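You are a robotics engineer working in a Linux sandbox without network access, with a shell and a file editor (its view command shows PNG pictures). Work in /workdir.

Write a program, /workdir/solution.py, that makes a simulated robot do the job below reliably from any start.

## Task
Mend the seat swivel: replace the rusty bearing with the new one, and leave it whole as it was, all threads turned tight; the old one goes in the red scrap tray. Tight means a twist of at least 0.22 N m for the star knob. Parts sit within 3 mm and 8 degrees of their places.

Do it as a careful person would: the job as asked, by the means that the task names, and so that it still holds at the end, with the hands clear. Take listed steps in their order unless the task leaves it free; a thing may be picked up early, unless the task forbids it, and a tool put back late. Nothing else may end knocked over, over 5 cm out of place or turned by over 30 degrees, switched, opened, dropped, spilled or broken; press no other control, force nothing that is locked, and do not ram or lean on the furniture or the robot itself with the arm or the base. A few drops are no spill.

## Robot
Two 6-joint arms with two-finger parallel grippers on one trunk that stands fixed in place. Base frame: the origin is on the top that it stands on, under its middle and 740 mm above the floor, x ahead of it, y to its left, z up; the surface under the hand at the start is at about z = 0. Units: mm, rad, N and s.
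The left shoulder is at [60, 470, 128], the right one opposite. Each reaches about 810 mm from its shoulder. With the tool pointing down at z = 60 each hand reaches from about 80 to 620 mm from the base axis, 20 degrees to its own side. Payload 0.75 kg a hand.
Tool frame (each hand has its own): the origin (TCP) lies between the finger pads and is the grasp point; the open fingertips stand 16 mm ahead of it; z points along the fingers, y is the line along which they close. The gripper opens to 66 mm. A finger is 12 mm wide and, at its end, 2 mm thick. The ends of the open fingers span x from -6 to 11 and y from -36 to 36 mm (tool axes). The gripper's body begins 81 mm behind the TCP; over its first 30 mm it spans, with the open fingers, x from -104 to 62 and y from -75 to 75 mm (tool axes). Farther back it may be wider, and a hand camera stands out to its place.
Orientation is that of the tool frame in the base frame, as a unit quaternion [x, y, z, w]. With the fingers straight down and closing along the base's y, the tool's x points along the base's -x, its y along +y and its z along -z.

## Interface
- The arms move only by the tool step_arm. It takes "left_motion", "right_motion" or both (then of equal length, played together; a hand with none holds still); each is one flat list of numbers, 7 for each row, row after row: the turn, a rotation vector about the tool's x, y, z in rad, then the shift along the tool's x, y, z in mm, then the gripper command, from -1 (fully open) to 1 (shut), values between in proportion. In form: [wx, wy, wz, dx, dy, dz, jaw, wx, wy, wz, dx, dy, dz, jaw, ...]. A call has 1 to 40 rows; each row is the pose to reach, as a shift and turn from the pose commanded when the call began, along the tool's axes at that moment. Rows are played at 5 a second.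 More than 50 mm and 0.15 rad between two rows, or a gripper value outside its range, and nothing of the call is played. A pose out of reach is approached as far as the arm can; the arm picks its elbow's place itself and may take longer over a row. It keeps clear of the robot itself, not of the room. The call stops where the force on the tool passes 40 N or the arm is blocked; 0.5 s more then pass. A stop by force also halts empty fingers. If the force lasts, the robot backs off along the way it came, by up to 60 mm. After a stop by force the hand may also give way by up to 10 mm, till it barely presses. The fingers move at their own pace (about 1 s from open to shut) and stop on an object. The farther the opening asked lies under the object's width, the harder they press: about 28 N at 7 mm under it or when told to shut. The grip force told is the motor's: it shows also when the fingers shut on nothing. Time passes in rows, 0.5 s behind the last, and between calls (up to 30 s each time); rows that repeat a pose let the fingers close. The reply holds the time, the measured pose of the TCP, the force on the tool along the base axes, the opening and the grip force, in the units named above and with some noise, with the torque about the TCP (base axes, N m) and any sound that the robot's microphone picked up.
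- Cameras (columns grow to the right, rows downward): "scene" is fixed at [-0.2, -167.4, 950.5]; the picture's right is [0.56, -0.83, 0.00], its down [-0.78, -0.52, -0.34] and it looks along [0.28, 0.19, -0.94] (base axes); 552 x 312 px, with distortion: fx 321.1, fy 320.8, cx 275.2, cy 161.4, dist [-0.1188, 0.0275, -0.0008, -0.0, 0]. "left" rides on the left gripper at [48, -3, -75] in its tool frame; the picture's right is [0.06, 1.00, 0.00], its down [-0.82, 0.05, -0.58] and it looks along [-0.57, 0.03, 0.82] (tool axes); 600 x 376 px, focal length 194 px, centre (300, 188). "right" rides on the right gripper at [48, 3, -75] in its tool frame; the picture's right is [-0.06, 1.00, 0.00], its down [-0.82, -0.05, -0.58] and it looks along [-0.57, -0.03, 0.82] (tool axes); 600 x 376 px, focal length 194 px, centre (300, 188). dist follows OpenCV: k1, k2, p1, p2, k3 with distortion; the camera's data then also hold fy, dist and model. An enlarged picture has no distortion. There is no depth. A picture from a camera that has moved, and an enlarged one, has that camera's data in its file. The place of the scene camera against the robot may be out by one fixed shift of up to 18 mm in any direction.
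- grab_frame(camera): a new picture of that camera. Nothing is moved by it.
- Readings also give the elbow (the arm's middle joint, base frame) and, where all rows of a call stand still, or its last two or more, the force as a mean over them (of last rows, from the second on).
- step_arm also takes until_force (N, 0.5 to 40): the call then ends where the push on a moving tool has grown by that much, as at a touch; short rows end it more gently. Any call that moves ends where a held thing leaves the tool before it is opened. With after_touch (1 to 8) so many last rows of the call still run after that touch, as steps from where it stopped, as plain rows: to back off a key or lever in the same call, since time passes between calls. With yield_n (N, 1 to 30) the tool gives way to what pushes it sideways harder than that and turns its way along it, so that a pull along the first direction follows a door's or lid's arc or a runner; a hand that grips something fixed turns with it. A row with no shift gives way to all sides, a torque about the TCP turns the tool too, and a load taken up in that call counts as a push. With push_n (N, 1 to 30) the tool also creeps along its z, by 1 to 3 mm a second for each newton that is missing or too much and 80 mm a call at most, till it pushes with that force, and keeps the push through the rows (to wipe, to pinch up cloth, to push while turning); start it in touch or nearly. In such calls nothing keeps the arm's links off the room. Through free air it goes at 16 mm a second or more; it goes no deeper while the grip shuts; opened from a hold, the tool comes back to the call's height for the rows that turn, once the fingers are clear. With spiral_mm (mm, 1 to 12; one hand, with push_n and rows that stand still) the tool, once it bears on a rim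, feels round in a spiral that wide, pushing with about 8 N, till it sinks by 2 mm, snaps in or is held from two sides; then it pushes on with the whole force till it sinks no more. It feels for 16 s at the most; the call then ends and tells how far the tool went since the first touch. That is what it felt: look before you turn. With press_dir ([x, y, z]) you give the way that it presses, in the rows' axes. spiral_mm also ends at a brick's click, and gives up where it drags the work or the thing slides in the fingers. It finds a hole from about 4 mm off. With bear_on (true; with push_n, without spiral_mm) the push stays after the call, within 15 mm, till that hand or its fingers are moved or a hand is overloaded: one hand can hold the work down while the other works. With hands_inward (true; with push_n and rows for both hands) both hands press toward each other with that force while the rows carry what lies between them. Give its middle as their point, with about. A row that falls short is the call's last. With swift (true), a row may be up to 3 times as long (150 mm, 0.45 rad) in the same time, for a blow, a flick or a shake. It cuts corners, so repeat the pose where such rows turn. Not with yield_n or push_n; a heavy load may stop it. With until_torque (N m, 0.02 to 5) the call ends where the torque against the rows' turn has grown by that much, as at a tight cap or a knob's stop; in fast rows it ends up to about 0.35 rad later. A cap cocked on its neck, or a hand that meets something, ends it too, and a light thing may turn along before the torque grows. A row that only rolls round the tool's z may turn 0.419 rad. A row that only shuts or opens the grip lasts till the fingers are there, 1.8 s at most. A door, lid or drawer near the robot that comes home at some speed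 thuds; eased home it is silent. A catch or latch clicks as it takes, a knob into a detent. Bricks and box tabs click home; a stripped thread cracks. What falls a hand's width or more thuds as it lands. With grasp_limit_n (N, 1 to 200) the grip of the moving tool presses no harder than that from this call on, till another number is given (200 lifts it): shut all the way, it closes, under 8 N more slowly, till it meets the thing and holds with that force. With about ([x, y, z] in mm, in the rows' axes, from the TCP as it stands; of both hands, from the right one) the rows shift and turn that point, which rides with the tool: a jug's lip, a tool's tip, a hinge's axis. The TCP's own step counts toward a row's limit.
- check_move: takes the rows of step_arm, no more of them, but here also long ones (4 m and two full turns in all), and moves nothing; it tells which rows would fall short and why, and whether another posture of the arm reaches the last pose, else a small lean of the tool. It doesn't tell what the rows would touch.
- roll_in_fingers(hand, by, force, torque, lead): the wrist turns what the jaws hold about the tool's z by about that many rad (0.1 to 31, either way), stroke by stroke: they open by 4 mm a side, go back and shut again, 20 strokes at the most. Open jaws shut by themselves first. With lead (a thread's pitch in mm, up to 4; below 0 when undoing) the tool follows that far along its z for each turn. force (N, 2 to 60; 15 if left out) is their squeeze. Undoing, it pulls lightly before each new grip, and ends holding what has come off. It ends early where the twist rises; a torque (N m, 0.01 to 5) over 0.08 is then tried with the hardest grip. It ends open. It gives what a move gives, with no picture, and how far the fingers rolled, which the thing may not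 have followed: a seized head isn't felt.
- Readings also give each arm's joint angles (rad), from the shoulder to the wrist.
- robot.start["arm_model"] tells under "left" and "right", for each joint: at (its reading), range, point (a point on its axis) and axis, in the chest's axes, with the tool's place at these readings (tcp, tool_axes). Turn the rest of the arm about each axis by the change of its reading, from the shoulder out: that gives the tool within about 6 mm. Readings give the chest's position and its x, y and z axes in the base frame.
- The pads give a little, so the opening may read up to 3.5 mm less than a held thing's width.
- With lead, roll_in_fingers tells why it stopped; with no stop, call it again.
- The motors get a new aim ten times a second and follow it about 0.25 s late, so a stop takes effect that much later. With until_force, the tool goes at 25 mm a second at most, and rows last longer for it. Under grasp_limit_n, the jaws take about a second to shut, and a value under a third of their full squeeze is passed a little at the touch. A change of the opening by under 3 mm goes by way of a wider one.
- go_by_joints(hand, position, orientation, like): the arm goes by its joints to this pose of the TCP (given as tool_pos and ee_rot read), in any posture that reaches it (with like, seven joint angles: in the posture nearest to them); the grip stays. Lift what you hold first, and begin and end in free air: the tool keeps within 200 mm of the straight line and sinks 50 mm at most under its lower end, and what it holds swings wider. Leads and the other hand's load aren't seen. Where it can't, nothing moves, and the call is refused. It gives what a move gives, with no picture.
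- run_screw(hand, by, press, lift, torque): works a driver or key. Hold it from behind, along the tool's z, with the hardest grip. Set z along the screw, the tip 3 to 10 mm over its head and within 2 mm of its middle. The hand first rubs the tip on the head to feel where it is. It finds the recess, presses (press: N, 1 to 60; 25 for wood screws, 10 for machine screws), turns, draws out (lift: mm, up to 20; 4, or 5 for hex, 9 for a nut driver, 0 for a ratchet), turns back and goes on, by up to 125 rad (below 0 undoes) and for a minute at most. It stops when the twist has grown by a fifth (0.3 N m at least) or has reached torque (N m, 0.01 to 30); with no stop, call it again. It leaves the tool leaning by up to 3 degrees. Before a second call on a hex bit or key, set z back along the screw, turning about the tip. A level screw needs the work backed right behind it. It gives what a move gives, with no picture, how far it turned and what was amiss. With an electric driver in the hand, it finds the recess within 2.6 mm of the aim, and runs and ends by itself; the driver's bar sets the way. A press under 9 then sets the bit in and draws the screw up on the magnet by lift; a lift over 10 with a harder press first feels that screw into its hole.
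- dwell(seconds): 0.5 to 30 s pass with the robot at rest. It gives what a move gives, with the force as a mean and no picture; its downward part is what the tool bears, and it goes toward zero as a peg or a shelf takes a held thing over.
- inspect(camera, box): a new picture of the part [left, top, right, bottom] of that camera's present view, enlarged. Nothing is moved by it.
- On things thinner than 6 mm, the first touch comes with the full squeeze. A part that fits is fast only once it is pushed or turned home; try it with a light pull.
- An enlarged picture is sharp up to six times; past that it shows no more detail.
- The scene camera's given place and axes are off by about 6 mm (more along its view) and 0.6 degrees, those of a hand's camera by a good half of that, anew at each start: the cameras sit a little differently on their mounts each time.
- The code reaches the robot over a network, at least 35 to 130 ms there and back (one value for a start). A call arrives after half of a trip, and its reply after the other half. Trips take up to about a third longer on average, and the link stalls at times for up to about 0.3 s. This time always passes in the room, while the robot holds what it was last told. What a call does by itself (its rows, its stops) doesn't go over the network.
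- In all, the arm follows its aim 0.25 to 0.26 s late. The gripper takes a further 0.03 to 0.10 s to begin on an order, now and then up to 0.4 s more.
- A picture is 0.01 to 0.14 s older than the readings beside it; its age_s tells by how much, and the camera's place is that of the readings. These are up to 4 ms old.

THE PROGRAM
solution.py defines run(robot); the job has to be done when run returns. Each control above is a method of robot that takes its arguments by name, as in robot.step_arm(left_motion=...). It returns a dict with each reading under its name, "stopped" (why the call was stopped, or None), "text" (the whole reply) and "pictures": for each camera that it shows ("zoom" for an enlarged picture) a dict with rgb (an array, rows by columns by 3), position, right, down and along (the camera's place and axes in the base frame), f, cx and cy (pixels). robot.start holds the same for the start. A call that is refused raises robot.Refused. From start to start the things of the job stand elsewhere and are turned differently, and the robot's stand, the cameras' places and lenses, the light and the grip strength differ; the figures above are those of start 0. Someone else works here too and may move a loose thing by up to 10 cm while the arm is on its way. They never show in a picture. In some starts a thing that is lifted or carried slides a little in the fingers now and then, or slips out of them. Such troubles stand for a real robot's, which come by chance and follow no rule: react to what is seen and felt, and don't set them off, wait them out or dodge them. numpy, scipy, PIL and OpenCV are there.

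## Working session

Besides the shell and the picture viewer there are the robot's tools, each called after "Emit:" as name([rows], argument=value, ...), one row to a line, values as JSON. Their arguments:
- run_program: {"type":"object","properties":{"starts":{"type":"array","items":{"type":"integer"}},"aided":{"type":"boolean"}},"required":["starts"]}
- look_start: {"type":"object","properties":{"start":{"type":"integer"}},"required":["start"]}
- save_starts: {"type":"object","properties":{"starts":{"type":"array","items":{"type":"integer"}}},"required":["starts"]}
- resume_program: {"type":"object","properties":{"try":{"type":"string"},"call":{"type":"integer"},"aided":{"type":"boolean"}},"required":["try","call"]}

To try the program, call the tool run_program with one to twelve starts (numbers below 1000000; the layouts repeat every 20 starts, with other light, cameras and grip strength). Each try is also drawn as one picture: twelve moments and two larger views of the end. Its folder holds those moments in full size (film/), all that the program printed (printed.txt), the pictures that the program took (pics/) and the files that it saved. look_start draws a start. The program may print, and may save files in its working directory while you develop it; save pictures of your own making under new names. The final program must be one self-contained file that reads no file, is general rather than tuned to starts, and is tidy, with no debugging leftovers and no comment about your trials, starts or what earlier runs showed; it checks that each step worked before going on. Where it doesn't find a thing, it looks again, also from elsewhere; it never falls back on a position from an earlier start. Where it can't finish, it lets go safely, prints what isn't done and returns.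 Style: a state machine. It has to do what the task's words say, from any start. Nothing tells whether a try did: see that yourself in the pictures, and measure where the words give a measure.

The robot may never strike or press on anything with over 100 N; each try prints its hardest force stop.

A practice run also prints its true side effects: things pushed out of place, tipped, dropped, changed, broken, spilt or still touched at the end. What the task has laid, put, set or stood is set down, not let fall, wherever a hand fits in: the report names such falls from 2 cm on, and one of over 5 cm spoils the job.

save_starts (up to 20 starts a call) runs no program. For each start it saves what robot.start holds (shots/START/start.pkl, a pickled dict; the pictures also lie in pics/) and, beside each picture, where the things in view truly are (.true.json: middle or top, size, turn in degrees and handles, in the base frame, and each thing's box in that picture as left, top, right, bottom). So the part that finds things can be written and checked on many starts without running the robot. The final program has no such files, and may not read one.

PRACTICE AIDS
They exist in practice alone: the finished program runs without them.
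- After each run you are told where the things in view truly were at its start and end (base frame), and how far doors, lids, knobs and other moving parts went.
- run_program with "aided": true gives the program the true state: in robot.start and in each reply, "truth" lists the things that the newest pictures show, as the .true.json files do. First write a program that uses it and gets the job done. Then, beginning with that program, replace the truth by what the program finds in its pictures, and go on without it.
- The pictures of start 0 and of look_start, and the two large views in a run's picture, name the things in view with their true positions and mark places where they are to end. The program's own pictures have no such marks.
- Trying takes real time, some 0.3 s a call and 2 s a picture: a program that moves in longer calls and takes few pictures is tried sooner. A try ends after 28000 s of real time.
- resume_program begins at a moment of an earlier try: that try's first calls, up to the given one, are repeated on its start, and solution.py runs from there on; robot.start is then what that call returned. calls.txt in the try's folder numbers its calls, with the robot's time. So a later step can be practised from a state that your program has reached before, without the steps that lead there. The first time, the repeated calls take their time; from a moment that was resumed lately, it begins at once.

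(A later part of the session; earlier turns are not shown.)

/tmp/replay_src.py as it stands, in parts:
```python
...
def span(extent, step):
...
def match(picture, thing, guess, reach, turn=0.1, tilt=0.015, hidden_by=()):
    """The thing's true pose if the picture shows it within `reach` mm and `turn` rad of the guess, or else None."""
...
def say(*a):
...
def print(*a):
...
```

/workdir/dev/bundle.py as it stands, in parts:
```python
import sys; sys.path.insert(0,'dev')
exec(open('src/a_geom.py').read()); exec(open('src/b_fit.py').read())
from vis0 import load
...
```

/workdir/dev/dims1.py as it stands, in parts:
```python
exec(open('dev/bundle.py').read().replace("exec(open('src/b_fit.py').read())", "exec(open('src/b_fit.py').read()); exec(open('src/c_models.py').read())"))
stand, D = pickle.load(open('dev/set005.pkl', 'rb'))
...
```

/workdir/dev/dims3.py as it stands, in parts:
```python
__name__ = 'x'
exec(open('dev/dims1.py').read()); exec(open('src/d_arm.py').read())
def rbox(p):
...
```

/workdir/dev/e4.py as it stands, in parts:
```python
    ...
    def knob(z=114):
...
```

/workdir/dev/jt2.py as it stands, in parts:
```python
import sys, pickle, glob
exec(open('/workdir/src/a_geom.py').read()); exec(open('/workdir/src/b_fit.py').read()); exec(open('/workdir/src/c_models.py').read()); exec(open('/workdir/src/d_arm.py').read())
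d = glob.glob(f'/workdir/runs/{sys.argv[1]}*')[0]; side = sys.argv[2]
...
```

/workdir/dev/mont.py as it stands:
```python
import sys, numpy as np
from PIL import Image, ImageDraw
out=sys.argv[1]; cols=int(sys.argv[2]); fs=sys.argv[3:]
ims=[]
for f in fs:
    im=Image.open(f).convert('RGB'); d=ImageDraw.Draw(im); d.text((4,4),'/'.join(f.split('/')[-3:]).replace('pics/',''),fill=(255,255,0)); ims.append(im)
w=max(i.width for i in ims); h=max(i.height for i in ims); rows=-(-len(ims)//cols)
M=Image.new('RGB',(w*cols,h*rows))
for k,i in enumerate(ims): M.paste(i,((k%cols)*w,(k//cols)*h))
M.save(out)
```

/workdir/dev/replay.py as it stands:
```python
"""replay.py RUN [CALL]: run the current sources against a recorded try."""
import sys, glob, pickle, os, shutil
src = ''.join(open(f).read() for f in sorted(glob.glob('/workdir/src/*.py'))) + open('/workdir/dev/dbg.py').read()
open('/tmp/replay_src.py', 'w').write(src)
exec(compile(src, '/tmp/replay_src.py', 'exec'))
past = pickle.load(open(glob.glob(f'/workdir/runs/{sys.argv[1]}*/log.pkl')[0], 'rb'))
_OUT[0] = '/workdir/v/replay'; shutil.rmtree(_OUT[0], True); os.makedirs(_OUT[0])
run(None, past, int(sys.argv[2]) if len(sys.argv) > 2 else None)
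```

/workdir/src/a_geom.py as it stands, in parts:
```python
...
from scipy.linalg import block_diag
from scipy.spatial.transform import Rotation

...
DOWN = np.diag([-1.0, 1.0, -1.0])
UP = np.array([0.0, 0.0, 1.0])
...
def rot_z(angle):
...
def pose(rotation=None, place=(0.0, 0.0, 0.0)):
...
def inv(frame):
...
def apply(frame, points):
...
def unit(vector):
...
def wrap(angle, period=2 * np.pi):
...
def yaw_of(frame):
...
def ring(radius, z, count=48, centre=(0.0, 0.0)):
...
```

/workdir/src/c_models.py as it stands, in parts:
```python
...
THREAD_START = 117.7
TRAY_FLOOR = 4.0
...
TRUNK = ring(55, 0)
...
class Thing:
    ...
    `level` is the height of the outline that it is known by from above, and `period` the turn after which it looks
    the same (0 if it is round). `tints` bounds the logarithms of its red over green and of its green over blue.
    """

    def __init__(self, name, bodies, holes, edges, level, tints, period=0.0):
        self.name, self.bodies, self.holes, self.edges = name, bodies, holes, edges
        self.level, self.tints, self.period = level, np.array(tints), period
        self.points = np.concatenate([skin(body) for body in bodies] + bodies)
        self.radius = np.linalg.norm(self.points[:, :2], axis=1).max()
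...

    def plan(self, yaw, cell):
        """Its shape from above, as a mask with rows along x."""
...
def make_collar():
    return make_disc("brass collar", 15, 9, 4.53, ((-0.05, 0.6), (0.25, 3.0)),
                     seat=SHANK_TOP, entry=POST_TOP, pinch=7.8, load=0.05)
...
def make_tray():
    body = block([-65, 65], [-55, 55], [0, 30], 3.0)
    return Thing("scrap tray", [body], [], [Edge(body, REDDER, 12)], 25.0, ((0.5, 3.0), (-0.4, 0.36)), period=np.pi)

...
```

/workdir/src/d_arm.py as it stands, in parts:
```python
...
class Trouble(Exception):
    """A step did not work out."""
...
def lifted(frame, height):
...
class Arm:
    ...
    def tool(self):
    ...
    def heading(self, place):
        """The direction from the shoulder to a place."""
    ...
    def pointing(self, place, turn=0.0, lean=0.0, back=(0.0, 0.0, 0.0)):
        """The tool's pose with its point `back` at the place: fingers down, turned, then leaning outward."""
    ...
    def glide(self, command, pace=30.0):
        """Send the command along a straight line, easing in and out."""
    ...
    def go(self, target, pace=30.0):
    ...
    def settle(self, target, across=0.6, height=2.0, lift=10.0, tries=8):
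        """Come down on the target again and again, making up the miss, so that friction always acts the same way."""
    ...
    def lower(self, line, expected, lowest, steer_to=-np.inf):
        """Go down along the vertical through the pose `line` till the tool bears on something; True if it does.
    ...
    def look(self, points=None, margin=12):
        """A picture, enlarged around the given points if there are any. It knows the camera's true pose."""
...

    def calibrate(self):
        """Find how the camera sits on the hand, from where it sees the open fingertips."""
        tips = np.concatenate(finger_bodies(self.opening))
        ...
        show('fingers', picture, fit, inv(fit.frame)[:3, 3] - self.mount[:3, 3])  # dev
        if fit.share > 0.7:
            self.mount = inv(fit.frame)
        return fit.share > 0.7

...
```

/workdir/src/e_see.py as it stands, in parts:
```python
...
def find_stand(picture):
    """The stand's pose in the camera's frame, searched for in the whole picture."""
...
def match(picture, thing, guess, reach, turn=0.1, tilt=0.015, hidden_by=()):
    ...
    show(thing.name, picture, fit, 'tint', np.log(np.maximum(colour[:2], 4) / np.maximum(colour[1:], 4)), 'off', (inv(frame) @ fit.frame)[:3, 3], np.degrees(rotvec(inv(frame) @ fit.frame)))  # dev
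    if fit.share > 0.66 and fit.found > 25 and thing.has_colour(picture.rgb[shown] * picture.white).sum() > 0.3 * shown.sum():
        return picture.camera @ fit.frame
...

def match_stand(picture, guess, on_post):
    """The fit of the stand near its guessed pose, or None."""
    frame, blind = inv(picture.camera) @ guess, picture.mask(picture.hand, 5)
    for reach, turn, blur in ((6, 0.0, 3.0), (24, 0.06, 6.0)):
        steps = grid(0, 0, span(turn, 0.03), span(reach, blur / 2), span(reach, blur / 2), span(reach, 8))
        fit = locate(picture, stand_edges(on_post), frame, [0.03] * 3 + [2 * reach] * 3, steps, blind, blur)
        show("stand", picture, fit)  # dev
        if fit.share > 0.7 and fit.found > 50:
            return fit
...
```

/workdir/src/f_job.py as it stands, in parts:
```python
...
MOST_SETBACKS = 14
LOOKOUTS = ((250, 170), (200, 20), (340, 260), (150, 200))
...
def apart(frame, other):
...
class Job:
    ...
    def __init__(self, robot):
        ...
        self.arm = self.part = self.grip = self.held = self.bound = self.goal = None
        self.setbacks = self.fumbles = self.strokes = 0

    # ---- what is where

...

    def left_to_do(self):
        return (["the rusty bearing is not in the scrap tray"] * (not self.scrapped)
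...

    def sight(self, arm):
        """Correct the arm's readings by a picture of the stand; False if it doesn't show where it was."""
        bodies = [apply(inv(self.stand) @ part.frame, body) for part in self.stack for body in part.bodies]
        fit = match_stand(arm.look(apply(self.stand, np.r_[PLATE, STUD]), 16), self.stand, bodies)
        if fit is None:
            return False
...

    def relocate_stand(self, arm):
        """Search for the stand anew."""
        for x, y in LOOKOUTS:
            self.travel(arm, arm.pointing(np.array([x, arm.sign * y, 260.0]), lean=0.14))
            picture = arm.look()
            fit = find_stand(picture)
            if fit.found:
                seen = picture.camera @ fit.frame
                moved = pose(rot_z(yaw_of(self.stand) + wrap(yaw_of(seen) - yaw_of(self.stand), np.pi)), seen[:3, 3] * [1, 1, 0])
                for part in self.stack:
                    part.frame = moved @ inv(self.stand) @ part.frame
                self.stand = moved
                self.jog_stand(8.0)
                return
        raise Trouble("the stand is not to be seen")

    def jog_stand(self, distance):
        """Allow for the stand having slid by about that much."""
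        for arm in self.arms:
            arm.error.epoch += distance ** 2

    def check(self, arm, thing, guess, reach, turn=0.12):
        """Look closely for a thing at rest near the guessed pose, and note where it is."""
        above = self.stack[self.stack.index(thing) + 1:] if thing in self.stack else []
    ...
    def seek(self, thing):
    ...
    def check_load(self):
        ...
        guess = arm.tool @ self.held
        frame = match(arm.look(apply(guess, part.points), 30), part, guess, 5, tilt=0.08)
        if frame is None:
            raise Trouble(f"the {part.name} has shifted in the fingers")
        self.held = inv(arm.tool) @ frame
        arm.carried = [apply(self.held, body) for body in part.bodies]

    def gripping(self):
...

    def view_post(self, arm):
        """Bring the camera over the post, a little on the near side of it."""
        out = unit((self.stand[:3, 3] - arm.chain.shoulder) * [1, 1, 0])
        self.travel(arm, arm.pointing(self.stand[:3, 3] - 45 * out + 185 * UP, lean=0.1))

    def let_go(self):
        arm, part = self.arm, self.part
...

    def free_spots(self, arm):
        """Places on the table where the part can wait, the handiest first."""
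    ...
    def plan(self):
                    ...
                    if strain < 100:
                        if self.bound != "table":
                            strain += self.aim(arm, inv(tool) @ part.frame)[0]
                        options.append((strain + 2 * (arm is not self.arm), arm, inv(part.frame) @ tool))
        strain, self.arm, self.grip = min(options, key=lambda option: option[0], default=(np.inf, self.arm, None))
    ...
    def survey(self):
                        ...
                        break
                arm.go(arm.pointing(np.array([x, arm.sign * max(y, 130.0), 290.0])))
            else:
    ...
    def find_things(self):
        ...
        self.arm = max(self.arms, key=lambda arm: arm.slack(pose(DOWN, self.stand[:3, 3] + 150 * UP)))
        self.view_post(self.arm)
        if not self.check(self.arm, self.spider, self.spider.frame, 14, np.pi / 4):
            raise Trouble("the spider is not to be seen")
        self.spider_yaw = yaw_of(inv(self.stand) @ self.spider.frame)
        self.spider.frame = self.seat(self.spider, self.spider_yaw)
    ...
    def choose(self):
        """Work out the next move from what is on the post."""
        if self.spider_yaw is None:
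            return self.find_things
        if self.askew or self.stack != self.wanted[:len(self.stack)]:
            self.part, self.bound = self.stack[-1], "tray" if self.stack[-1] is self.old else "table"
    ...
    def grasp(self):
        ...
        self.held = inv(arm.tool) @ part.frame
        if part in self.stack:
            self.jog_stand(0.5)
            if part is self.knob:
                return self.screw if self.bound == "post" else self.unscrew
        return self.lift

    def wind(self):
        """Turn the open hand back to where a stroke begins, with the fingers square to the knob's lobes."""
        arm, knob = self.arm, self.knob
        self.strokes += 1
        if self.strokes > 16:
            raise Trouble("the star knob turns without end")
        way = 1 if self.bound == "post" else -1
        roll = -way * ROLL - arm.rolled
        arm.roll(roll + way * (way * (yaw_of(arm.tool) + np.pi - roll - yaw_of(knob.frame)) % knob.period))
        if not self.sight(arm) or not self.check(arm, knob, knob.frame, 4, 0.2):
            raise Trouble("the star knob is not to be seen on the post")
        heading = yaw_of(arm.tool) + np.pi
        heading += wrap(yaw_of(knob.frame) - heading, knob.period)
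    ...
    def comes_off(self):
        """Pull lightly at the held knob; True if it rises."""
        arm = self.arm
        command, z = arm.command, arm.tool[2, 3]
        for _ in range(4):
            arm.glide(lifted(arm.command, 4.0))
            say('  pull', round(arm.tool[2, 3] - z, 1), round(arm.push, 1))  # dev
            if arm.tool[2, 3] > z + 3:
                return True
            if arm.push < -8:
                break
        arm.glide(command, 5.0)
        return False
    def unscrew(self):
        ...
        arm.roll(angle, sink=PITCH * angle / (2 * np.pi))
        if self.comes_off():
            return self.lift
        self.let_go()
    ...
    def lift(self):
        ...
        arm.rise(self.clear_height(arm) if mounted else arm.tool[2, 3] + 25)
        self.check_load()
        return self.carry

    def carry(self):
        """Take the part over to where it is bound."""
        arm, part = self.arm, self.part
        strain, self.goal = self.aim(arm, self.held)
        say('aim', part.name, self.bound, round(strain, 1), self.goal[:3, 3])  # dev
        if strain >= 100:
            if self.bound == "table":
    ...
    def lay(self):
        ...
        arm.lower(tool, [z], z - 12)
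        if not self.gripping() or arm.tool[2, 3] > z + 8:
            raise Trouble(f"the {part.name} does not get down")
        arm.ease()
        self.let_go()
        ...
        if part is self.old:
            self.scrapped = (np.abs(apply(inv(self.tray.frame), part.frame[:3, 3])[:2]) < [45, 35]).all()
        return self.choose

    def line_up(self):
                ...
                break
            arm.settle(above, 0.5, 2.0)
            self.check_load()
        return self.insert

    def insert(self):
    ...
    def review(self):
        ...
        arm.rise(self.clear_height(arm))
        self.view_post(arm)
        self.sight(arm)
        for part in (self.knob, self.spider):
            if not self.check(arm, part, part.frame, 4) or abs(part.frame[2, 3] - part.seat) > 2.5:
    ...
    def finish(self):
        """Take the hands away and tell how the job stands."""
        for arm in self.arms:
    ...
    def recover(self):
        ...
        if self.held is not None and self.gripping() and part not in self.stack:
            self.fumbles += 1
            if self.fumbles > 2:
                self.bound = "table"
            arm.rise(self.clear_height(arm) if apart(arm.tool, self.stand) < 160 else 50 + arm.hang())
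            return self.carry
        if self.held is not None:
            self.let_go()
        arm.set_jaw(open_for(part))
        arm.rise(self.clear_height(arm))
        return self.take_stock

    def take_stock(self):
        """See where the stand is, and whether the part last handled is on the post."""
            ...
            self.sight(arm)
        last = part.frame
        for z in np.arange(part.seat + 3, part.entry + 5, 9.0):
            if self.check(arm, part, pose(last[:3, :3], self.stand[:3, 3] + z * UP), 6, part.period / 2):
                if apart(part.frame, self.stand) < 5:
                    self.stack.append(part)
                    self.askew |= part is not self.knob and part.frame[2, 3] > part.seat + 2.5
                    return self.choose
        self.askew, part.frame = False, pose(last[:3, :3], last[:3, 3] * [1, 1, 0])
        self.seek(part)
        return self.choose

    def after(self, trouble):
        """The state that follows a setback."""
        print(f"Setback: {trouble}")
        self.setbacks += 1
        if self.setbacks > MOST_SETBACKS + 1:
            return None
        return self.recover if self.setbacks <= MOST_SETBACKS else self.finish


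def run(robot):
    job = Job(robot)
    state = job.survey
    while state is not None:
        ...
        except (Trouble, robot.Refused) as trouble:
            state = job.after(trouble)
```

```bash
cd /workdir && sed -n '/^\[1[2-5][0-9]\]/p' runs/011_start7/say.txt | cut -c1-150 | sed -n '9,42p'; python - <<'E'
import glob,re
for r in sorted(glob.glob('/workdir/runs/01[01]_*')):
    out=[]
    for l in open(r+'/say.txt'):
        m=re.match(r'\[\d+\] knob \[(.*)\]',l)
        if m: out.append('| %.1f'%float(m.group(1).split()[2]))
        if ' pull ' in l: out.append('/'.join(l.split()[2:4]))
        if 'STATE lift star' in l: break
    print(r[-8:],' '.join(out)[-110:])
E
python dev/mont.py v/m.png 2 runs/011_start11/f0013* runs/011_start11/f0004* runs/011_start7/f0142* runs/011_start7/f015[3-5]*
```

```text
[132] shut star knob 38.5 [ 0.34  0.19 -1.43]
[132] STATE unscrew star knob table right t 181.7
[135]   pull 1.2 -9.6
[137] STATE wind star knob table right t 189.0
[140]   see stand 213/220=0.97
[140] sight right innov [ 0.   -0.05  0.11] [ 0.06 -0.06  0.13] left [-0.08 -0.01  0.11] J6 2.22
[141]   see star knob 255/283=0.90 tint [-0.02 -0.09] off [ 1.66 -0.5  -3.44] [ 0.48  0.05 -1.64]
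[141] knob [ -1.15   0.87 117.5 ] 142.72534122218974
[141] STATE grasp star knob table right t 192.9
[145] settle 4 [-0.19  0.2   0.06] [-0.26 -0.25  0.88] push 10.4
[146] shut star knob 38.5 [0.26 0.35 0.87]
[146] STATE unscrew star knob table right t 203.6
[149]   pull 1.9 -13.4
[151] STATE wind star knob table right t 210.9
[154]   see stand 217/220=0.99
[154] sight right innov [-0.01 -0.11  0.03] [-0.16  0.04  0.15] left [-0.22  0.01  0.13] J6 2.22
[155]   see star knob 61/302=0.20 tint [0.21 0.37] off [ 3.59 -0.21  2.37] [  0.03   0.41 -14.17]
[155] PRINT Setback: the star knob is not to be seen on the post
[155] STATE recover star knob table right t 214.8
[156] STATE take_stock star knob table right t 217.2
0_start0 0.1/-17.5 | 113.1 0.0/-6.8 0.0/-15.5 | 114.2 -0.0/-11.5 | 115.2 0.1/-12.3 | 116.5 -0.0/-16.1 | 117.0 4.6/-11.7
0_start4 115.1 0.0/-19.7 | 116.0 0.0/1.7 0.0/-17.6 | 117.3 0.6/-9.0 | 117.6 0.9/-9.7 | 117.8 2.8/-9.5 | 118.1 5.5/-10.4
0_start8 | 110.3 | 110.3 | 110.2
1_start1 4 | 113.2 0.1/-9.4 | 113.1 0.1/-10.3 | 113.3 -0.0/-18.6 | 114.9 0.1/-15.8 | 116.4 -0.0/-20.0 | 117.0 5.8/-11.6
_start10 .6 | 113.0 0.0/-11.3 | 114.0 0.1/-12.5 | 115.3 0.1/-18.6 | 116.0 -0.0/-5.0 0.3/-17.0 | 116.9 2.5/-6.4 6.7/-9.8
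_start11 
_start13  116.0 0.0/-8.6 | 117.0 1.1/-9.3 | 117.6 2.2/-9.9 | 117.6 1.2/-8.5 | 117.5 1.5/-8.4 | 117.5 0.9/-7.6 5.2/-11.0
_start17 .2 | 112.3 0.0/-17.3 | 114.1 0.0/-14.3 | 115.6 0.0/-16.7 | 116.3 0.1/-12.3 | 117.2 2.7/-10.9 | 117.4 3.7/-13.1
1_start2 0 | 112.2 0.1/-13.5 | 113.6 -0.0/-14.8 | 114.1 0.1/-13.1 | 115.2 -0.0/-20.1 | 116.5 0.1/-19.8 | 117.8 6.3/-7.8
1_start3 18.6 | 116.0 -0.0/-18.9 | 117.1 1.2/-8.4 | 117.6 1.8/-8.0 | 117.5 2.6/-13.1 | 117.7 0.1/-9.9 | 117.5 3.0/-10.5
1_start5  | 113.0 -0.1/-21.3 | 114.2 0.1/-15.5 | 115.3 -0.0/-18.0 | 116.0 0.1/-12.7 | 117.1 1.5/-10.5 | 118.1 4.8/-12.8
1_start6 .1 0.1/-17.2 | 113.0 0.1/-16.9 | 114.0 0.1/-16.4 | 115.3 0.1/-15.3 | 116.0 0.0/-12.1 | 116.6 0.9/-6.7 5.9/-6.8
1_start7 0 0.1/-18.4 | 114.1 | 114.5 0.1/-24.3 | 115.1 -0.0/-19.2 | 116.1 -0.0/-19.2 | 117.1 1.2/-9.6 | 117.5 1.9/-13.4
1_start8 3.0 | 113.9 0.1/-15.8 | 115.0 0.1/-11.8 | 116.0 -0.0/-13.9 | 116.9 1.6/-9.7 | 117.5 1.9/2.5 1.9/-5.5 5.2/-10.7
1_start9  | 112.0 0.1/-18.4 | 113.3 -0.0/-14.0 | 114.2 0.1/-13.6 | 115.6 0.1/-16.1 | 116.2 -0.0/-16.5 | 117.3 3.6/-12.1Traceback (most recent call last):
  File "/workdir/dev/mont.py", line 6, in <module>
    im=Image.open(f).convert('RGB'); d=ImageDraw.Draw(im); d.text((4,4),'/'.join(f.split('/')[-3:]).replace('pics/',''),fill=(255,255,0)); ims.append(im)
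       ~~~~~~~~~~^^^
    fp = builtins.open(filename, "rb")
FileNotFoundError: [Errno 2] No such file or directory: 'runs/011_start7/f0142*'
```

View /workdir/v/m.png

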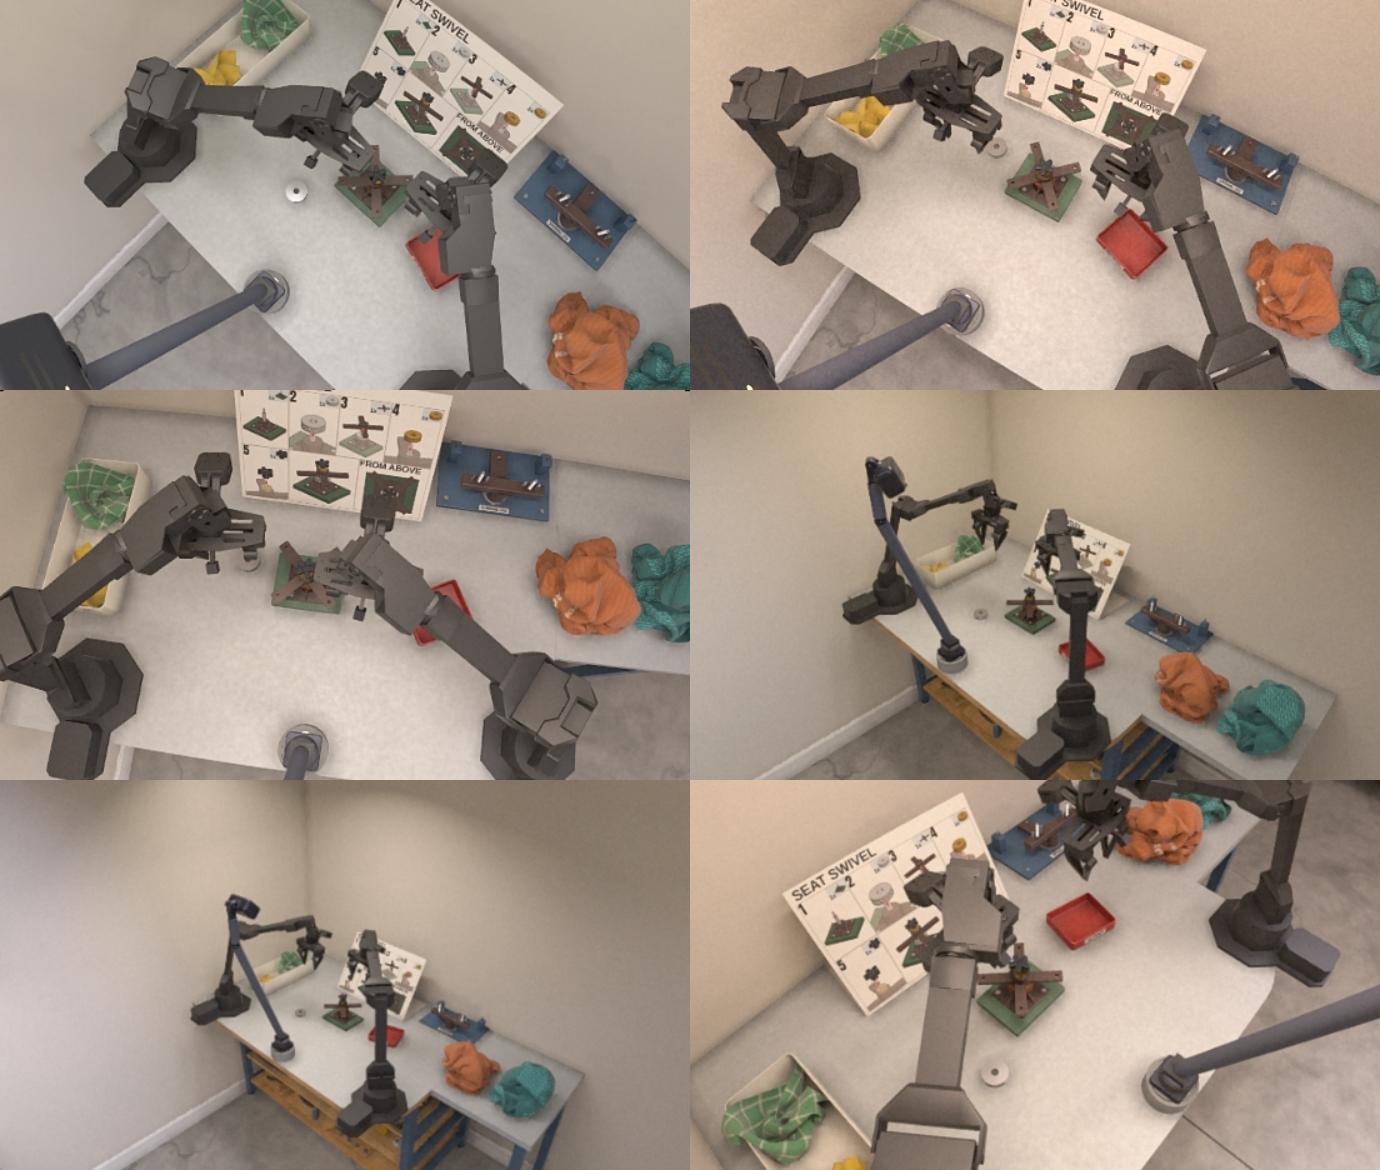

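```bash
cd /workdir && python dev/mont.py v/m.png 2 runs/011_start11/f0013* runs/011_start11/f0004* runs/011_start11/f0001* runs/011_start11/f0002*
```

```text
(no output)
```

View /workdir/v/m.png

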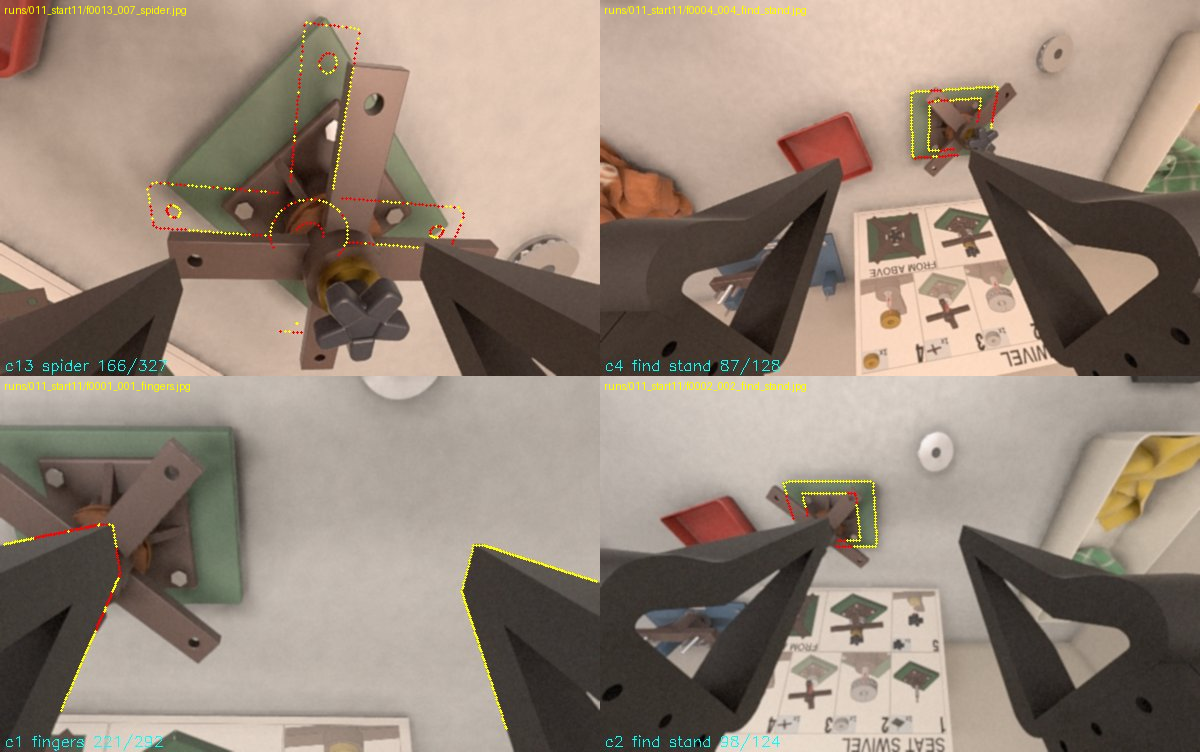

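```bash
cd /workdir && python - <<'E'
import glob,re,collections,numpy as np
np.set_printoptions(precision=2,suppress=True,linewidth=200)
S=collections.defaultdict(list); mid=[]
for r in sorted(glob.glob('/workdir/runs/01[01]_*')):
    st=''
    for l in open(r+'/say.txt'):
        if 'STATE' in l: st=l.split()[2]
        m=re.match(r'\[(\d+)\]   see (.*?) (\d+)/(\d+)=(\S+)(?: tint \[(.*?)\])?',l)
        if m:
            sh=float(m.group(5)); t=[float(v) for v in m.group(6).split()] if m.group(6) else [0,0]
            S[m.group(2)].append((sh,int(m.group(3)),*t))
            if .62<sh<.86 and m.group(2) not in('find stand',): mid.append((r[-11:],m.group(1),st,m.group(2),m.group(3),sh,t))
for k,v in S.items():
    v=np.array(v); g=v[v[:,0]>.86]
    print(k,len(v),np.histogram(v[:,0],[0,.5,.6,.66,.75,.8,.85,.9,.95,1.01])[0], *( ('minfound',g[:,1].min(),'tint',g[:,2:].min(0),g[:,2:].max(0)) if len(g) else ()))
for m in mid: print(*m)
E
```

```text
fingers 31 [ 0  1  0  0  2  4  7  4 13] minfound 245.0 tint [0. 0.] [0. 0.]
find stand 30 [ 0  0  0  9 17  4  0  0  0]
scrap tray 43 [11  2  0  3  2  7  6 12  0] minfound 123.0 tint [0.83 0.07] [1.11 0.16]
new bearing 98 [12  0  0  0  0  0  0 28 58] minfound 73.0 tint [-0.13 -0.12] [0.06 0.06]
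spider 148 [ 1  6  0  0  0  0  5 41 95] minfound 253.0 tint [0.15 0.04] [0.24 0.13]
stand 422 [  0   0   0   0   0   0   0  39 383] minfound 133.0 tint [0. 0.] [0. 0.]
star knob 414 [ 87  15   2   2   0   0  11  86 211] minfound 163.0 tint [-0.04 -0.12] [0.05 0.01]
brass collar 159 [ 27   1   0   1   0   0   0   1 129] minfound 154.0 tint [-0.08  0.44] [0.35 1.66]
rusty bearing 50 [ 0  0  0  0  0  0  3 16 31] minfound 226.0 tint [0.56 0.48] [0.61 0.63]
/010_start0 8 find_things scrap tray 179 0.75 [0.84, 0.07]
/010_start4 1 survey fingers 225 0.79 [0, 0]
/010_start4 6 find_things scrap tray 142 0.83 [1.06, 0.14]
/010_start4 107 wind star knob 240 0.85 [0.01, -0.06]
/010_start4 274 carry scrap tray 195 0.83 [0.97, 0.12]
/011_start1 1 survey fingers 240 0.82 [0, 0]
/011_start1 387 take_stock brass collar 50 0.69 [0.11, 0.29]
011_start10 8 find_things scrap tray 171 0.83 [1.03, 0.1]
011_start11 1 survey fingers 221 0.76 [0, 0]
011_start11 17 find_things scrap tray 81 0.78 [0.94, 0.1]
011_start11 24 find_things scrap tray 79 0.71 [0.94, 0.11]
011_start11 31 find_things scrap tray 88 0.84 [0.93, 0.1]
011_start11 38 find_things scrap tray 80 0.7 [0.95, 0.11]
011_start11 45 find_things scrap tray 79 0.71 [0.93, 0.1]
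011_start13 3 survey fingers 238 0.82 [0, 0]
011_start13 8 find_things scrap tray 195 0.81 [0.9, 0.08]
011_start17 1 survey fingers 250 0.85 [0, 0]
011_start17 396 take_stock star knob 119 0.69 [0.02, -0.03]
/011_start6 1 survey fingers 233 0.81 [0, 0]
/011_start6 6 find_things scrap tray 262 0.84 [1.04, 0.11]
/011_start7 273 take_stock star knob 13 0.68 [0.08, 0.05]
/011_start7 411 take_stock star knob 9 0.64 [0.07, 0.05]
/011_start8 6 find_things scrap tray 140 0.83 [1.07, 0.1]
/011_start9 1 survey fingers 238 0.83 [0, 0]
/011_start9 6 find_things scrap tray 227 0.85 [1.0, 0.11]
```

```bash
cd /workdir && cp -r src dev/src_011 && python - <<'E'
import re
def sub(f, a, b, n=1):
    s=open(f).read(); assert s.count(a)>=1, (f,a); assert n==0 or s.count(a)==n,(f,a,s.count(a)); open(f,'w').write(s.replace(a,b))
C,D,E,F='src/c_models.py','src/d_arm.py','src/e_see.py','src/f_job.py'
sub(C,'''the same (0 if it is round). `tints` bounds the logarithms of its red over green and of its green over blue.
    """

    def __init__(self, name, bodies, holes, edges, level, tints, period=0.0):
        self.name, self.bodies, self.holes, self.edges = name, bodies, holes, edges
        self.level, self.tints, self.period = level, np.array(tints), period''','''the same (0 if it is round). `tints` bounds the logarithms of its red over green and of its green over blue.
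    A picture must show the share `proof` of its outlines.
    """

    def __init__(self, name, bodies, holes, edges, level, tints, period=0.0, proof=0.78):
        self.name, self.bodies, self.holes, self.edges = name, bodies, holes, edges
        self.level, self.tints, self.period, self.proof = level, np.array(tints), period, proof''')
sub(C,"((-0.05, 0.6), (0.25, 3.0))","((-0.25, 0.6), (0.3, 3.0))")
sub(C,'''((0.5, 3.0), (-0.4, 0.36)), period=np.pi)''','''((0.5, 3.0), (-0.4, 0.36)), np.pi, 0.66)''')
sub(E,"if fit.share > 0.66 and fit.found > 25 and","if fit.share > thing.proof and fit.found > 40 and")
sub(E,'''def match_stand(picture, guess, on_post):''','''def match_stand(picture, guess, on_post, proof):''')
sub(E,"((6, 0.0, 3.0), (24, 0.06, 6.0))","((6, 0.0, 3.0), (36, 0.09, 8.0))")
sub(E,"span(reach, blur / 2), span(reach, blur / 2), span(reach, 8))","span(reach, blur / 2), span(reach, blur / 2), span(reach, 12))")
sub(E,"if fit.share > 0.7 and fit.found > 50:","if fit.share > proof and fit.found > 50:")
sub(D,'''    def calibrate(self):
        """Find how the camera sits on the hand, from where it sees the open fingertips."""''','''    def calibrate(self, proof):
        """Find how the camera sits on the hand, from the open fingertips; True if that share of their outline shows."""''')
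sub(D,'''        if fit.share > 0.7:
            self.mount = inv(fit.frame)
        return fit.share > 0.7''','''        if fit.share > proof:
            self.mount = inv(fit.frame)
        return fit.share > proof''')
sub(F,'''            for x, y in LOOKOUTS:
                if arm.calibrate():
                    picture''','''            for (x, y), proof in zip(LOOKOUTS, (0.9, 0.85, 0.75, 0.7)):
                if arm.calibrate(proof):
                    picture''')
sub(F,"arm.go(arm.pointing(np.array([x, arm.sign * max(y, 130.0), 290.0])))","arm.go(arm.pointing(np.array([x, arm.sign * max(y, 200.0), 290.0])))")
sub(F,'''    def sight(self, arm):
''','''    def sight(self, arm, proof=0.75):
''')
sub(F,"self.stand, bodies)\n","self.stand, bodies, proof)\n")
sub(F,'''        self.view_post(self.arm)
        if not self.check(self.arm, self.spider, self.spider.frame, 14, np.pi / 4):
            raise Trouble("the spider is not to be seen")
''','''        self.regain_stand(self.arm, 0.55)
        if not self.check(self.arm, self.spider, self.seat(self.spider), 8, np.pi / 4):
            raise Trouble("the spider is not to be seen")
''')
sub(F,'''    def relocate_stand(self, arm):
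        """Search for the stand anew."""
        for x, y in LOOKOUTS:
            self.travel(arm, arm.pointing(np.array([x, arm.sign * y, 260.0]), lean=0.14))
            picture = arm.look()
            fit = find_stand(picture)
            if fit.found:
                seen = picture.camera @ fit.frame
                moved = pose(rot_z(yaw_of(self.stand) + wrap(yaw_of(seen) - yaw_of(self.stand), np.pi)), seen[:3, 3] * [1, 1, 0])
                for part in self.stack:
                    part.frame = moved @ inv(self.stand) @ part.frame
                self.stand = moved
                self.jog_stand(8.0)
                return
        raise Trouble("the stand is not to be seen")
''','''    def regain_stand(self, arm, proof=0.75):
        """Bring the camera over the stand and sight it; if it isn't there, search for it anew."""
        for x, y in LOOKOUTS:
            out = unit((self.stand[:3, 3] - arm.chain.shoulder) * [1, 1, 0])
            self.travel(arm, arm.pointing(self.stand[:3, 3] - 45 * out + 185 * UP, lean=0.1))
            if self.sight(arm, proof):
                return
            self.travel(arm, arm.pointing(np.array([x, arm.sign * y, 260.0]), lean=0.14))
            picture = arm.look()
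            fit = find_stand(picture)
            if fit.found:
                seen, yaw = picture.camera @ fit.frame, yaw_of(self.stand)
                moved = pose(rot_z(yaw + wrap(yaw_of(seen) - yaw, np.pi)), seen[:3, 3] * [1, 1, 0])
                for part in self.stack:
                    part.frame = moved @ inv(self.stand) @ part.frame
                self.stand = moved
                self.jog_stand(8.0)
            proof = min(proof, 0.6)
        raise Trouble("the stand is not to be seen")
''')
sub(F,'''    def view_post(self, arm):
        """Bring the camera over the post, a little on the near side of it."""
        out = unit((self.stand[:3, 3] - arm.chain.shoulder) * [1, 1, 0])
        self.travel(arm, arm.pointing(self.stand[:3, 3] - 45 * out + 185 * UP, lean=0.1))

''','')
sub(F,'''        self.view_post(arm)
        self.sight(arm)
        for part in (self.knob''','''        self.regain_stand(arm)
        for part in (self.knob''')
# load check with a second, wider search
sub(F,'''        frame = match(arm.look(apply(guess, part.points), 30), part, guess, 5, tilt=0.08)
        if frame is None:
            raise Trouble(f"the {part.name} has shifted in the fingers")
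        self.held = inv(arm.tool) @ frame
        arm.carried = [apply(self.held, body) for body in part.bodies]
''','''        picture = arm.look(apply(guess, part.points), 30)
        for reach, turn, tilt in ((5, 0.1, 0.08), (14, 0.4, 0.25)):
            frame = match(picture, part, guess, reach, turn, tilt)
            if frame is not None:
                self.held = inv(arm.tool) @ frame
                break
        arm.carried = [apply(self.held, body) for body in part.bodies]
        if frame is None:
            raise Trouble(f"the {part.name} has shifted in the fingers")

    def well_held(self):
        """Whether the part still lies in the fingers much as it was gripped. The knob must turn on the wrist's axis."""
        moved = self.grip @ self.held
        slide, tilt = np.linalg.norm(moved[:2, 3] + self.part.pinch * moved[:2, 2]), np.linalg.norm(moved[:2, 2])
        say('held', self.part.name, 'slide', round(slide, 1), 'z', round(moved[2, 3], 1), 'tilt', round(tilt, 3))  # dev
        if self.part is self.knob:
            return slide < 3.0 and tilt < 0.07 and -8.0 < moved[2, 3]
        return slide < 7.0 and tilt < 0.2 and self.part.pinch - self.part.height - 3.0 < moved[2, 3]
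''')
# parking
s=open(F).read()
a=s.index('    def free_spots('); b=s.index('    def plan(')
s=s[:a]+'''    def free_spots(self, arm, part, taken):
        """Places on the table, away from the points taken, where a part can wait; the handiest first."""
        spots = np.array([(x, y) for x in range(int(part.radius) + 70, 341, 20) for y in range(-340, 341, 20)], float)
        gaps = cKDTree(taken[:, :2]).query(spots)[0] - part.radius
        slack = np.array([arm.chain.slack(pose(DOWN, (*spot, 40.0))) for spot in spots])
        out, way, reach = (np.linalg.norm(spots - place[:2], axis=1)
                           for place in (self.stand[:3, 3], part.frame[:3, 3], arm.chain.shoulder))
        cost = 0.6 * out + 0.4 * way + 0.4 * reach + 6 * np.maximum(45 - gaps, 0) + 3 * np.maximum(185 - out, 0)
        return [np.r_[spots[k], 0.0] for k in np.argsort(cost) if gaps[k] > 12 and slack[k] > 10 and reach[k] > 230][:10]

    def places(self, arm):
        """Where the part may go, the best first. A small part that is put by leaves room for the spider."""
        if self.bound == "post":
            return [self.seat(self.part)[:3, 3]]
        if self.bound == "tray":
            return [np.r_[self.tray.frame[:2, 3], TRAY_FLOOR]]
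        taken = np.concatenate([self.obstacles(self.part), TRUNK] + self.blocked)
        if self.old in self.stack and self.spider in self.stack and self.part is not self.spider:
            for spot in self.free_spots(arm, self.spider, taken)[:1]:
                taken = np.concatenate([taken] + [spot + ring(share * self.spider.radius, 0) for share in (0.3, 0.65, 1)])
        return self.free_spots(arm, self.part, taken)

    def aim(self, arm, held, places):
        """The least strain with which the part, held like this, gets to one of the places, and its pose there."""
        part = self.part
        obstacles = self.obstacles(part)
        if self.bound == "post" and part is self.spider:
            goals = [(20.0 * (k > 0), self.seat(part, self.spider_yaw + k * np.pi / 2)) for k in range(4)]
        else:
            yaw = yaw_of(inv(held)) + np.pi
            goals = [(2.0 * rank, pose(rot_z(arm.heading(place) + turn - yaw), place))
                     for rank, place in enumerate(places) for turn in (0.0, -0.5, 0.5, -1.0, 1.0)]
        return min(((cost + self.strain(arm, goal @ inv(held), obstacles), goal) for cost, goal in goals),
                   key=lambda option: option[0], default=(np.inf, None))

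'''+s[b:]
open(F,'w').write(s)
sub('src/a_geom.py',"from scipy.spatial.transform","from scipy.spatial import cKDTree\nfrom scipy.spatial.transform")
sub(F,'''        for arm in self.arms:
            turns = span(1.5, 0.5)
''','''        for arm in self.arms:
            places, turns = self.places(arm)[:2], span(1.5, 0.5)
''')
sub(F,'''                        if self.bound != "table":
                            strain += self.aim(arm, inv(tool) @ part.frame)[0]
''','''                        strain += self.aim(arm, inv(tool) @ part.frame, places)[0]
''')
sub(F,"        self.setbacks = self.fumbles = self.strokes = 0\n","        self.setbacks = self.fumbles = self.strokes = 0\n        self.blocked = []\n")
sub(F,'''        """Work out the next move from what is on the post."""
''','''        """Work out the next move from what is on the post."""
        if self.setbacks > MOST_SETBACKS:
            return self.finish
''')
sub(F,'''        """Pull lightly at the held knob; True if it rises."""
        arm = self.arm
        command, z = arm.command, arm.tool[2, 3]
        for _ in range(4):
            arm.glide(lifted(arm.command, 4.0))
            say('  pull', round(arm.tool[2, 3] - z, 1), round(arm.push, 1))  # dev
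            if arm.tool[2, 3] > z + 3:
                return True
            if arm.push < -8:
                break
''','''        """Pull at the held knob, a little harder than the joints' friction; True if it rises."""
        arm = self.arm
        command, z = arm.command, arm.tool[2, 3]
        for _ in range(10):
            arm.glide(lifted(arm.command, 2.5))
            say('  pull', round(arm.tool[2, 3] - z, 1), round(arm.push, 1))  # dev
            if arm.tool[2, 3] > z + 3:
                return True
            if arm.push < -18 and arm.tool[2, 3] < z + 0.6:
                break
''')
sub(F,'''        if self.comes_off():
            return self.lift''','''        if self.knob.frame[2, 3] > THREAD_START - 2.5 and self.comes_off():
            return self.lift''')
sub(F,'''        strain, self.goal = self.aim(arm, self.held)
        say('aim', part.name, self.bound, round(strain, 1), self.goal[:3, 3])  # dev
''','''        if self.fumbles > 2 or self.setbacks > MOST_SETBACKS or self.bound == "post" and not self.well_held():
            self.bound = "table"
        strain, self.goal = self.aim(arm, self.held, self.places(arm))
        say('aim', part.name, self.bound, round(strain, 1), self.goal is not None and self.goal[:3, 3])  # dev
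''')
sub(F,'''        self.check_load()
        if self.bound == "post":
            return self.line_up
''','''        if self.fumbles <= 2:
            self.check_load()
        if self.bound == "post":
            return self.line_up
''')
sub(F,'''        if not self.gripping() or arm.tool[2, 3] > z + 8:
            raise Trouble(f"the {part.name} does not get down")
''','''        if self.fumbles <= 2 and arm.tool[2, 3] > z + 5:
            self.check_load()
            if (arm.tool @ self.held)[2, 3] > self.goal[2, 3] + 6:
                self.blocked.append(apply(self.goal, part.points))
                raise Trouble(f"the {part.name} does not get down")
''')
sub(F,'''            arm.settle(above, 0.5, 2.0)
            self.check_load()
        return self.insert
''','''            arm.settle(above, 0.5, 2.0)
            self.check_load()
        return self.insert if part is not self.knob or self.well_held() else self.carry
''')
sub(F,'''        for arm in self.arms:
            if not arm.parked and self.stand is not None:
                self.park(arm)
        print("Not done: " + "; ".join(self.left_to_do()) if self.left_to_do() else "The swivel is mended.")
''','''        if self.held is not None:
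            self.arm.lower(self.arm.tool, [0.0], 0.0)
            self.let_go()
        for arm in self.arms:
            if not arm.parked and self.stand is not None:
                self.park(arm)
''')
sub(F,'''"""Take the hands away and tell how the job stands."""''','''"""Set down what may still be held, and take the hands away."""''')
sub(F,'''            self.fumbles += 1
            if self.fumbles > 2:
                self.bound = "table"
''','''            self.fumbles += 1
''')
sub(F,'''        if part in self.stack:
            self.stack.remove(part)
        self.view_post(arm)
        if not self.sight(arm):
            self.relocate_stand(arm)
            self.view_post(arm)
            self.sight(arm)
        last = part.frame
        for z in np.arange(part.seat + 3, part.entry + 5, 9.0):
            if self.check(arm, part, pose(last[:3, :3], self.stand[:3, 3] + z * UP), 6, part.period / 2):
                if apart(part.frame, self.stand) < 5:
                    self.stack.append(part)
                    self.askew |= part is not self.knob and part.frame[2, 3] > part.seat + 2.5
                    return self.choose
        self.askew, part.frame = False, pose(last[:3, :3], last[:3, 3] * [1, 1, 0])
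        self.seek(part)
        return self.choose
''','''        last = part.frame
        if apart(last, self.stand) < 60:
            self.regain_stand(arm, 0.6)
            if part in self.stack:
                self.stack.remove(part)
            for z in np.arange(part.seat + 3, part.entry + 5, 9.0):
                if self.check(arm, part, pose(last[:3, :3], self.stand[:3, 3] + z * UP), 6, part.period / 2):
                    if apart(part.frame, self.stand) < 5:
                        self.stack.append(part)
                        self.askew |= part is not self.knob and part.frame[2, 3] > part.seat + 2.5
                        return self.choose
        self.askew, part.frame = False, pose(last[:3, :3], last[:3, 3] * [1, 1, 0])
        return self.retrieve

    def retrieve(self):
        """Find the part that has got away."""
        if self.setbacks > MOST_SETBACKS:
            return self.finish
        self.seek(self.part)
        if self.part is self.old:
            self.scrapped = self.in_tray()
        return self.choose
''')
sub(F,'''            self.scrapped = (np.abs(apply(inv(self.tray.frame), part.frame[:3, 3])[:2]) < [45, 35]).all()
''','''            self.scrapped = self.in_tray()
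''')
sub(F,'''    def left_to_do(self):''','''    def in_tray(self):
        return (np.abs(apply(inv(self.tray.frame), self.old.frame[:3, 3])) < [45, 35, 18]).all()

    def left_to_do(self):''')
sub(F,'''        if self.setbacks > MOST_SETBACKS + 1:
            return None
        return self.recover if self.setbacks <= MOST_SETBACKS else self.finish
''','''        if self.setbacks > MOST_SETBACKS + 5:
            return None
        return self.recover if self.setbacks <= MOST_SETBACKS + 3 else self.finish
''')
sub(F,'''            state = job.after(trouble)
''','''            state = job.after(trouble)
    undone = job.left_to_do()
    print("Not done: " + "; ".join(undone) if undone else "The swivel is mended.")
''')
E
grep -n "view_post\|relocate" src/*; python dev/build.py dev stop=6; python dev/replay.py 011_start11 | tail -5; head -20 v/replay/say.txt | cut -c1-150
```

```text
1629 lines
[1] real 0 cpu 1 sim 0 pics 1
[0] STATE survey  None  t 0
[1]   see fingers 221/292=0.76 [-0.88  1.54 -0.79]
[1] REPLAY DIVERGES grab_frame step_arm
[1] END
[1] PRINT real 0 cpu 1 sim 0 pics 1
```

```bash
cd /workdir && cat > dev/ed.py <<'E'
C,D,E,F,B='/workdir/src/c_models.py','/workdir/src/d_arm.py','/workdir/src/e_see.py','/workdir/src/f_job.py','/workdir/src/b_fit.py'
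def sub(f, a, b, n=1):
    s=open(f).read(); assert s.count(a)>=1, (f,a); assert n==0 or s.count(a)==n,(f,a,s.count(a)); open(f,'w').write(s.replace(a,b))
def between(f, a, b, new):
    s=open(f).read(); i=s.index(a); j=s.index(b,i+1) if b else len(s); open(f,'w').write(s[:i]+new+s[j:])
E
python - <<'E'
import sys; sys.path.insert(0,'dev')
from ed import *
between(F,'    def take_stock(','    def after(','''    def take_stock(self):
        """See where the part last handled is now: on the table below the hand, on the post, or elsewhere."""
        arm, part = self.arm, self.part
        if part in self.stack:
            self.stack.remove(part)
        part.frame = lying = pose(part.frame[:3, :3], part.frame[:3, 3] * [1, 1, 0])
        if apart(lying, self.stand) < 60 or not self.spot(arm, part):
            self.regain_stand(arm, 0.6)
            for z in np.arange(part.seat + 3, part.entry + 5, 9.0):
                guess = pose(lying[:3, :3], self.stand[:3, 3] + z * UP)
                if self.check(arm, part, guess, 6, part.period / 2) and apart(part.frame, self.stand) < 5:
                    self.stack.append(part)
                    self.askew |= part is not self.knob and part.frame[2, 3] > part.seat + 2.5
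                    return self.choose
            part.frame = lying
            self.seek(part)
        self.askew = False
        if part is self.old:
            self.scrapped = self.in_tray()
        return self.choose

''')
E
python dev/build.py dev stop=6
```

```text
1624 lines
```

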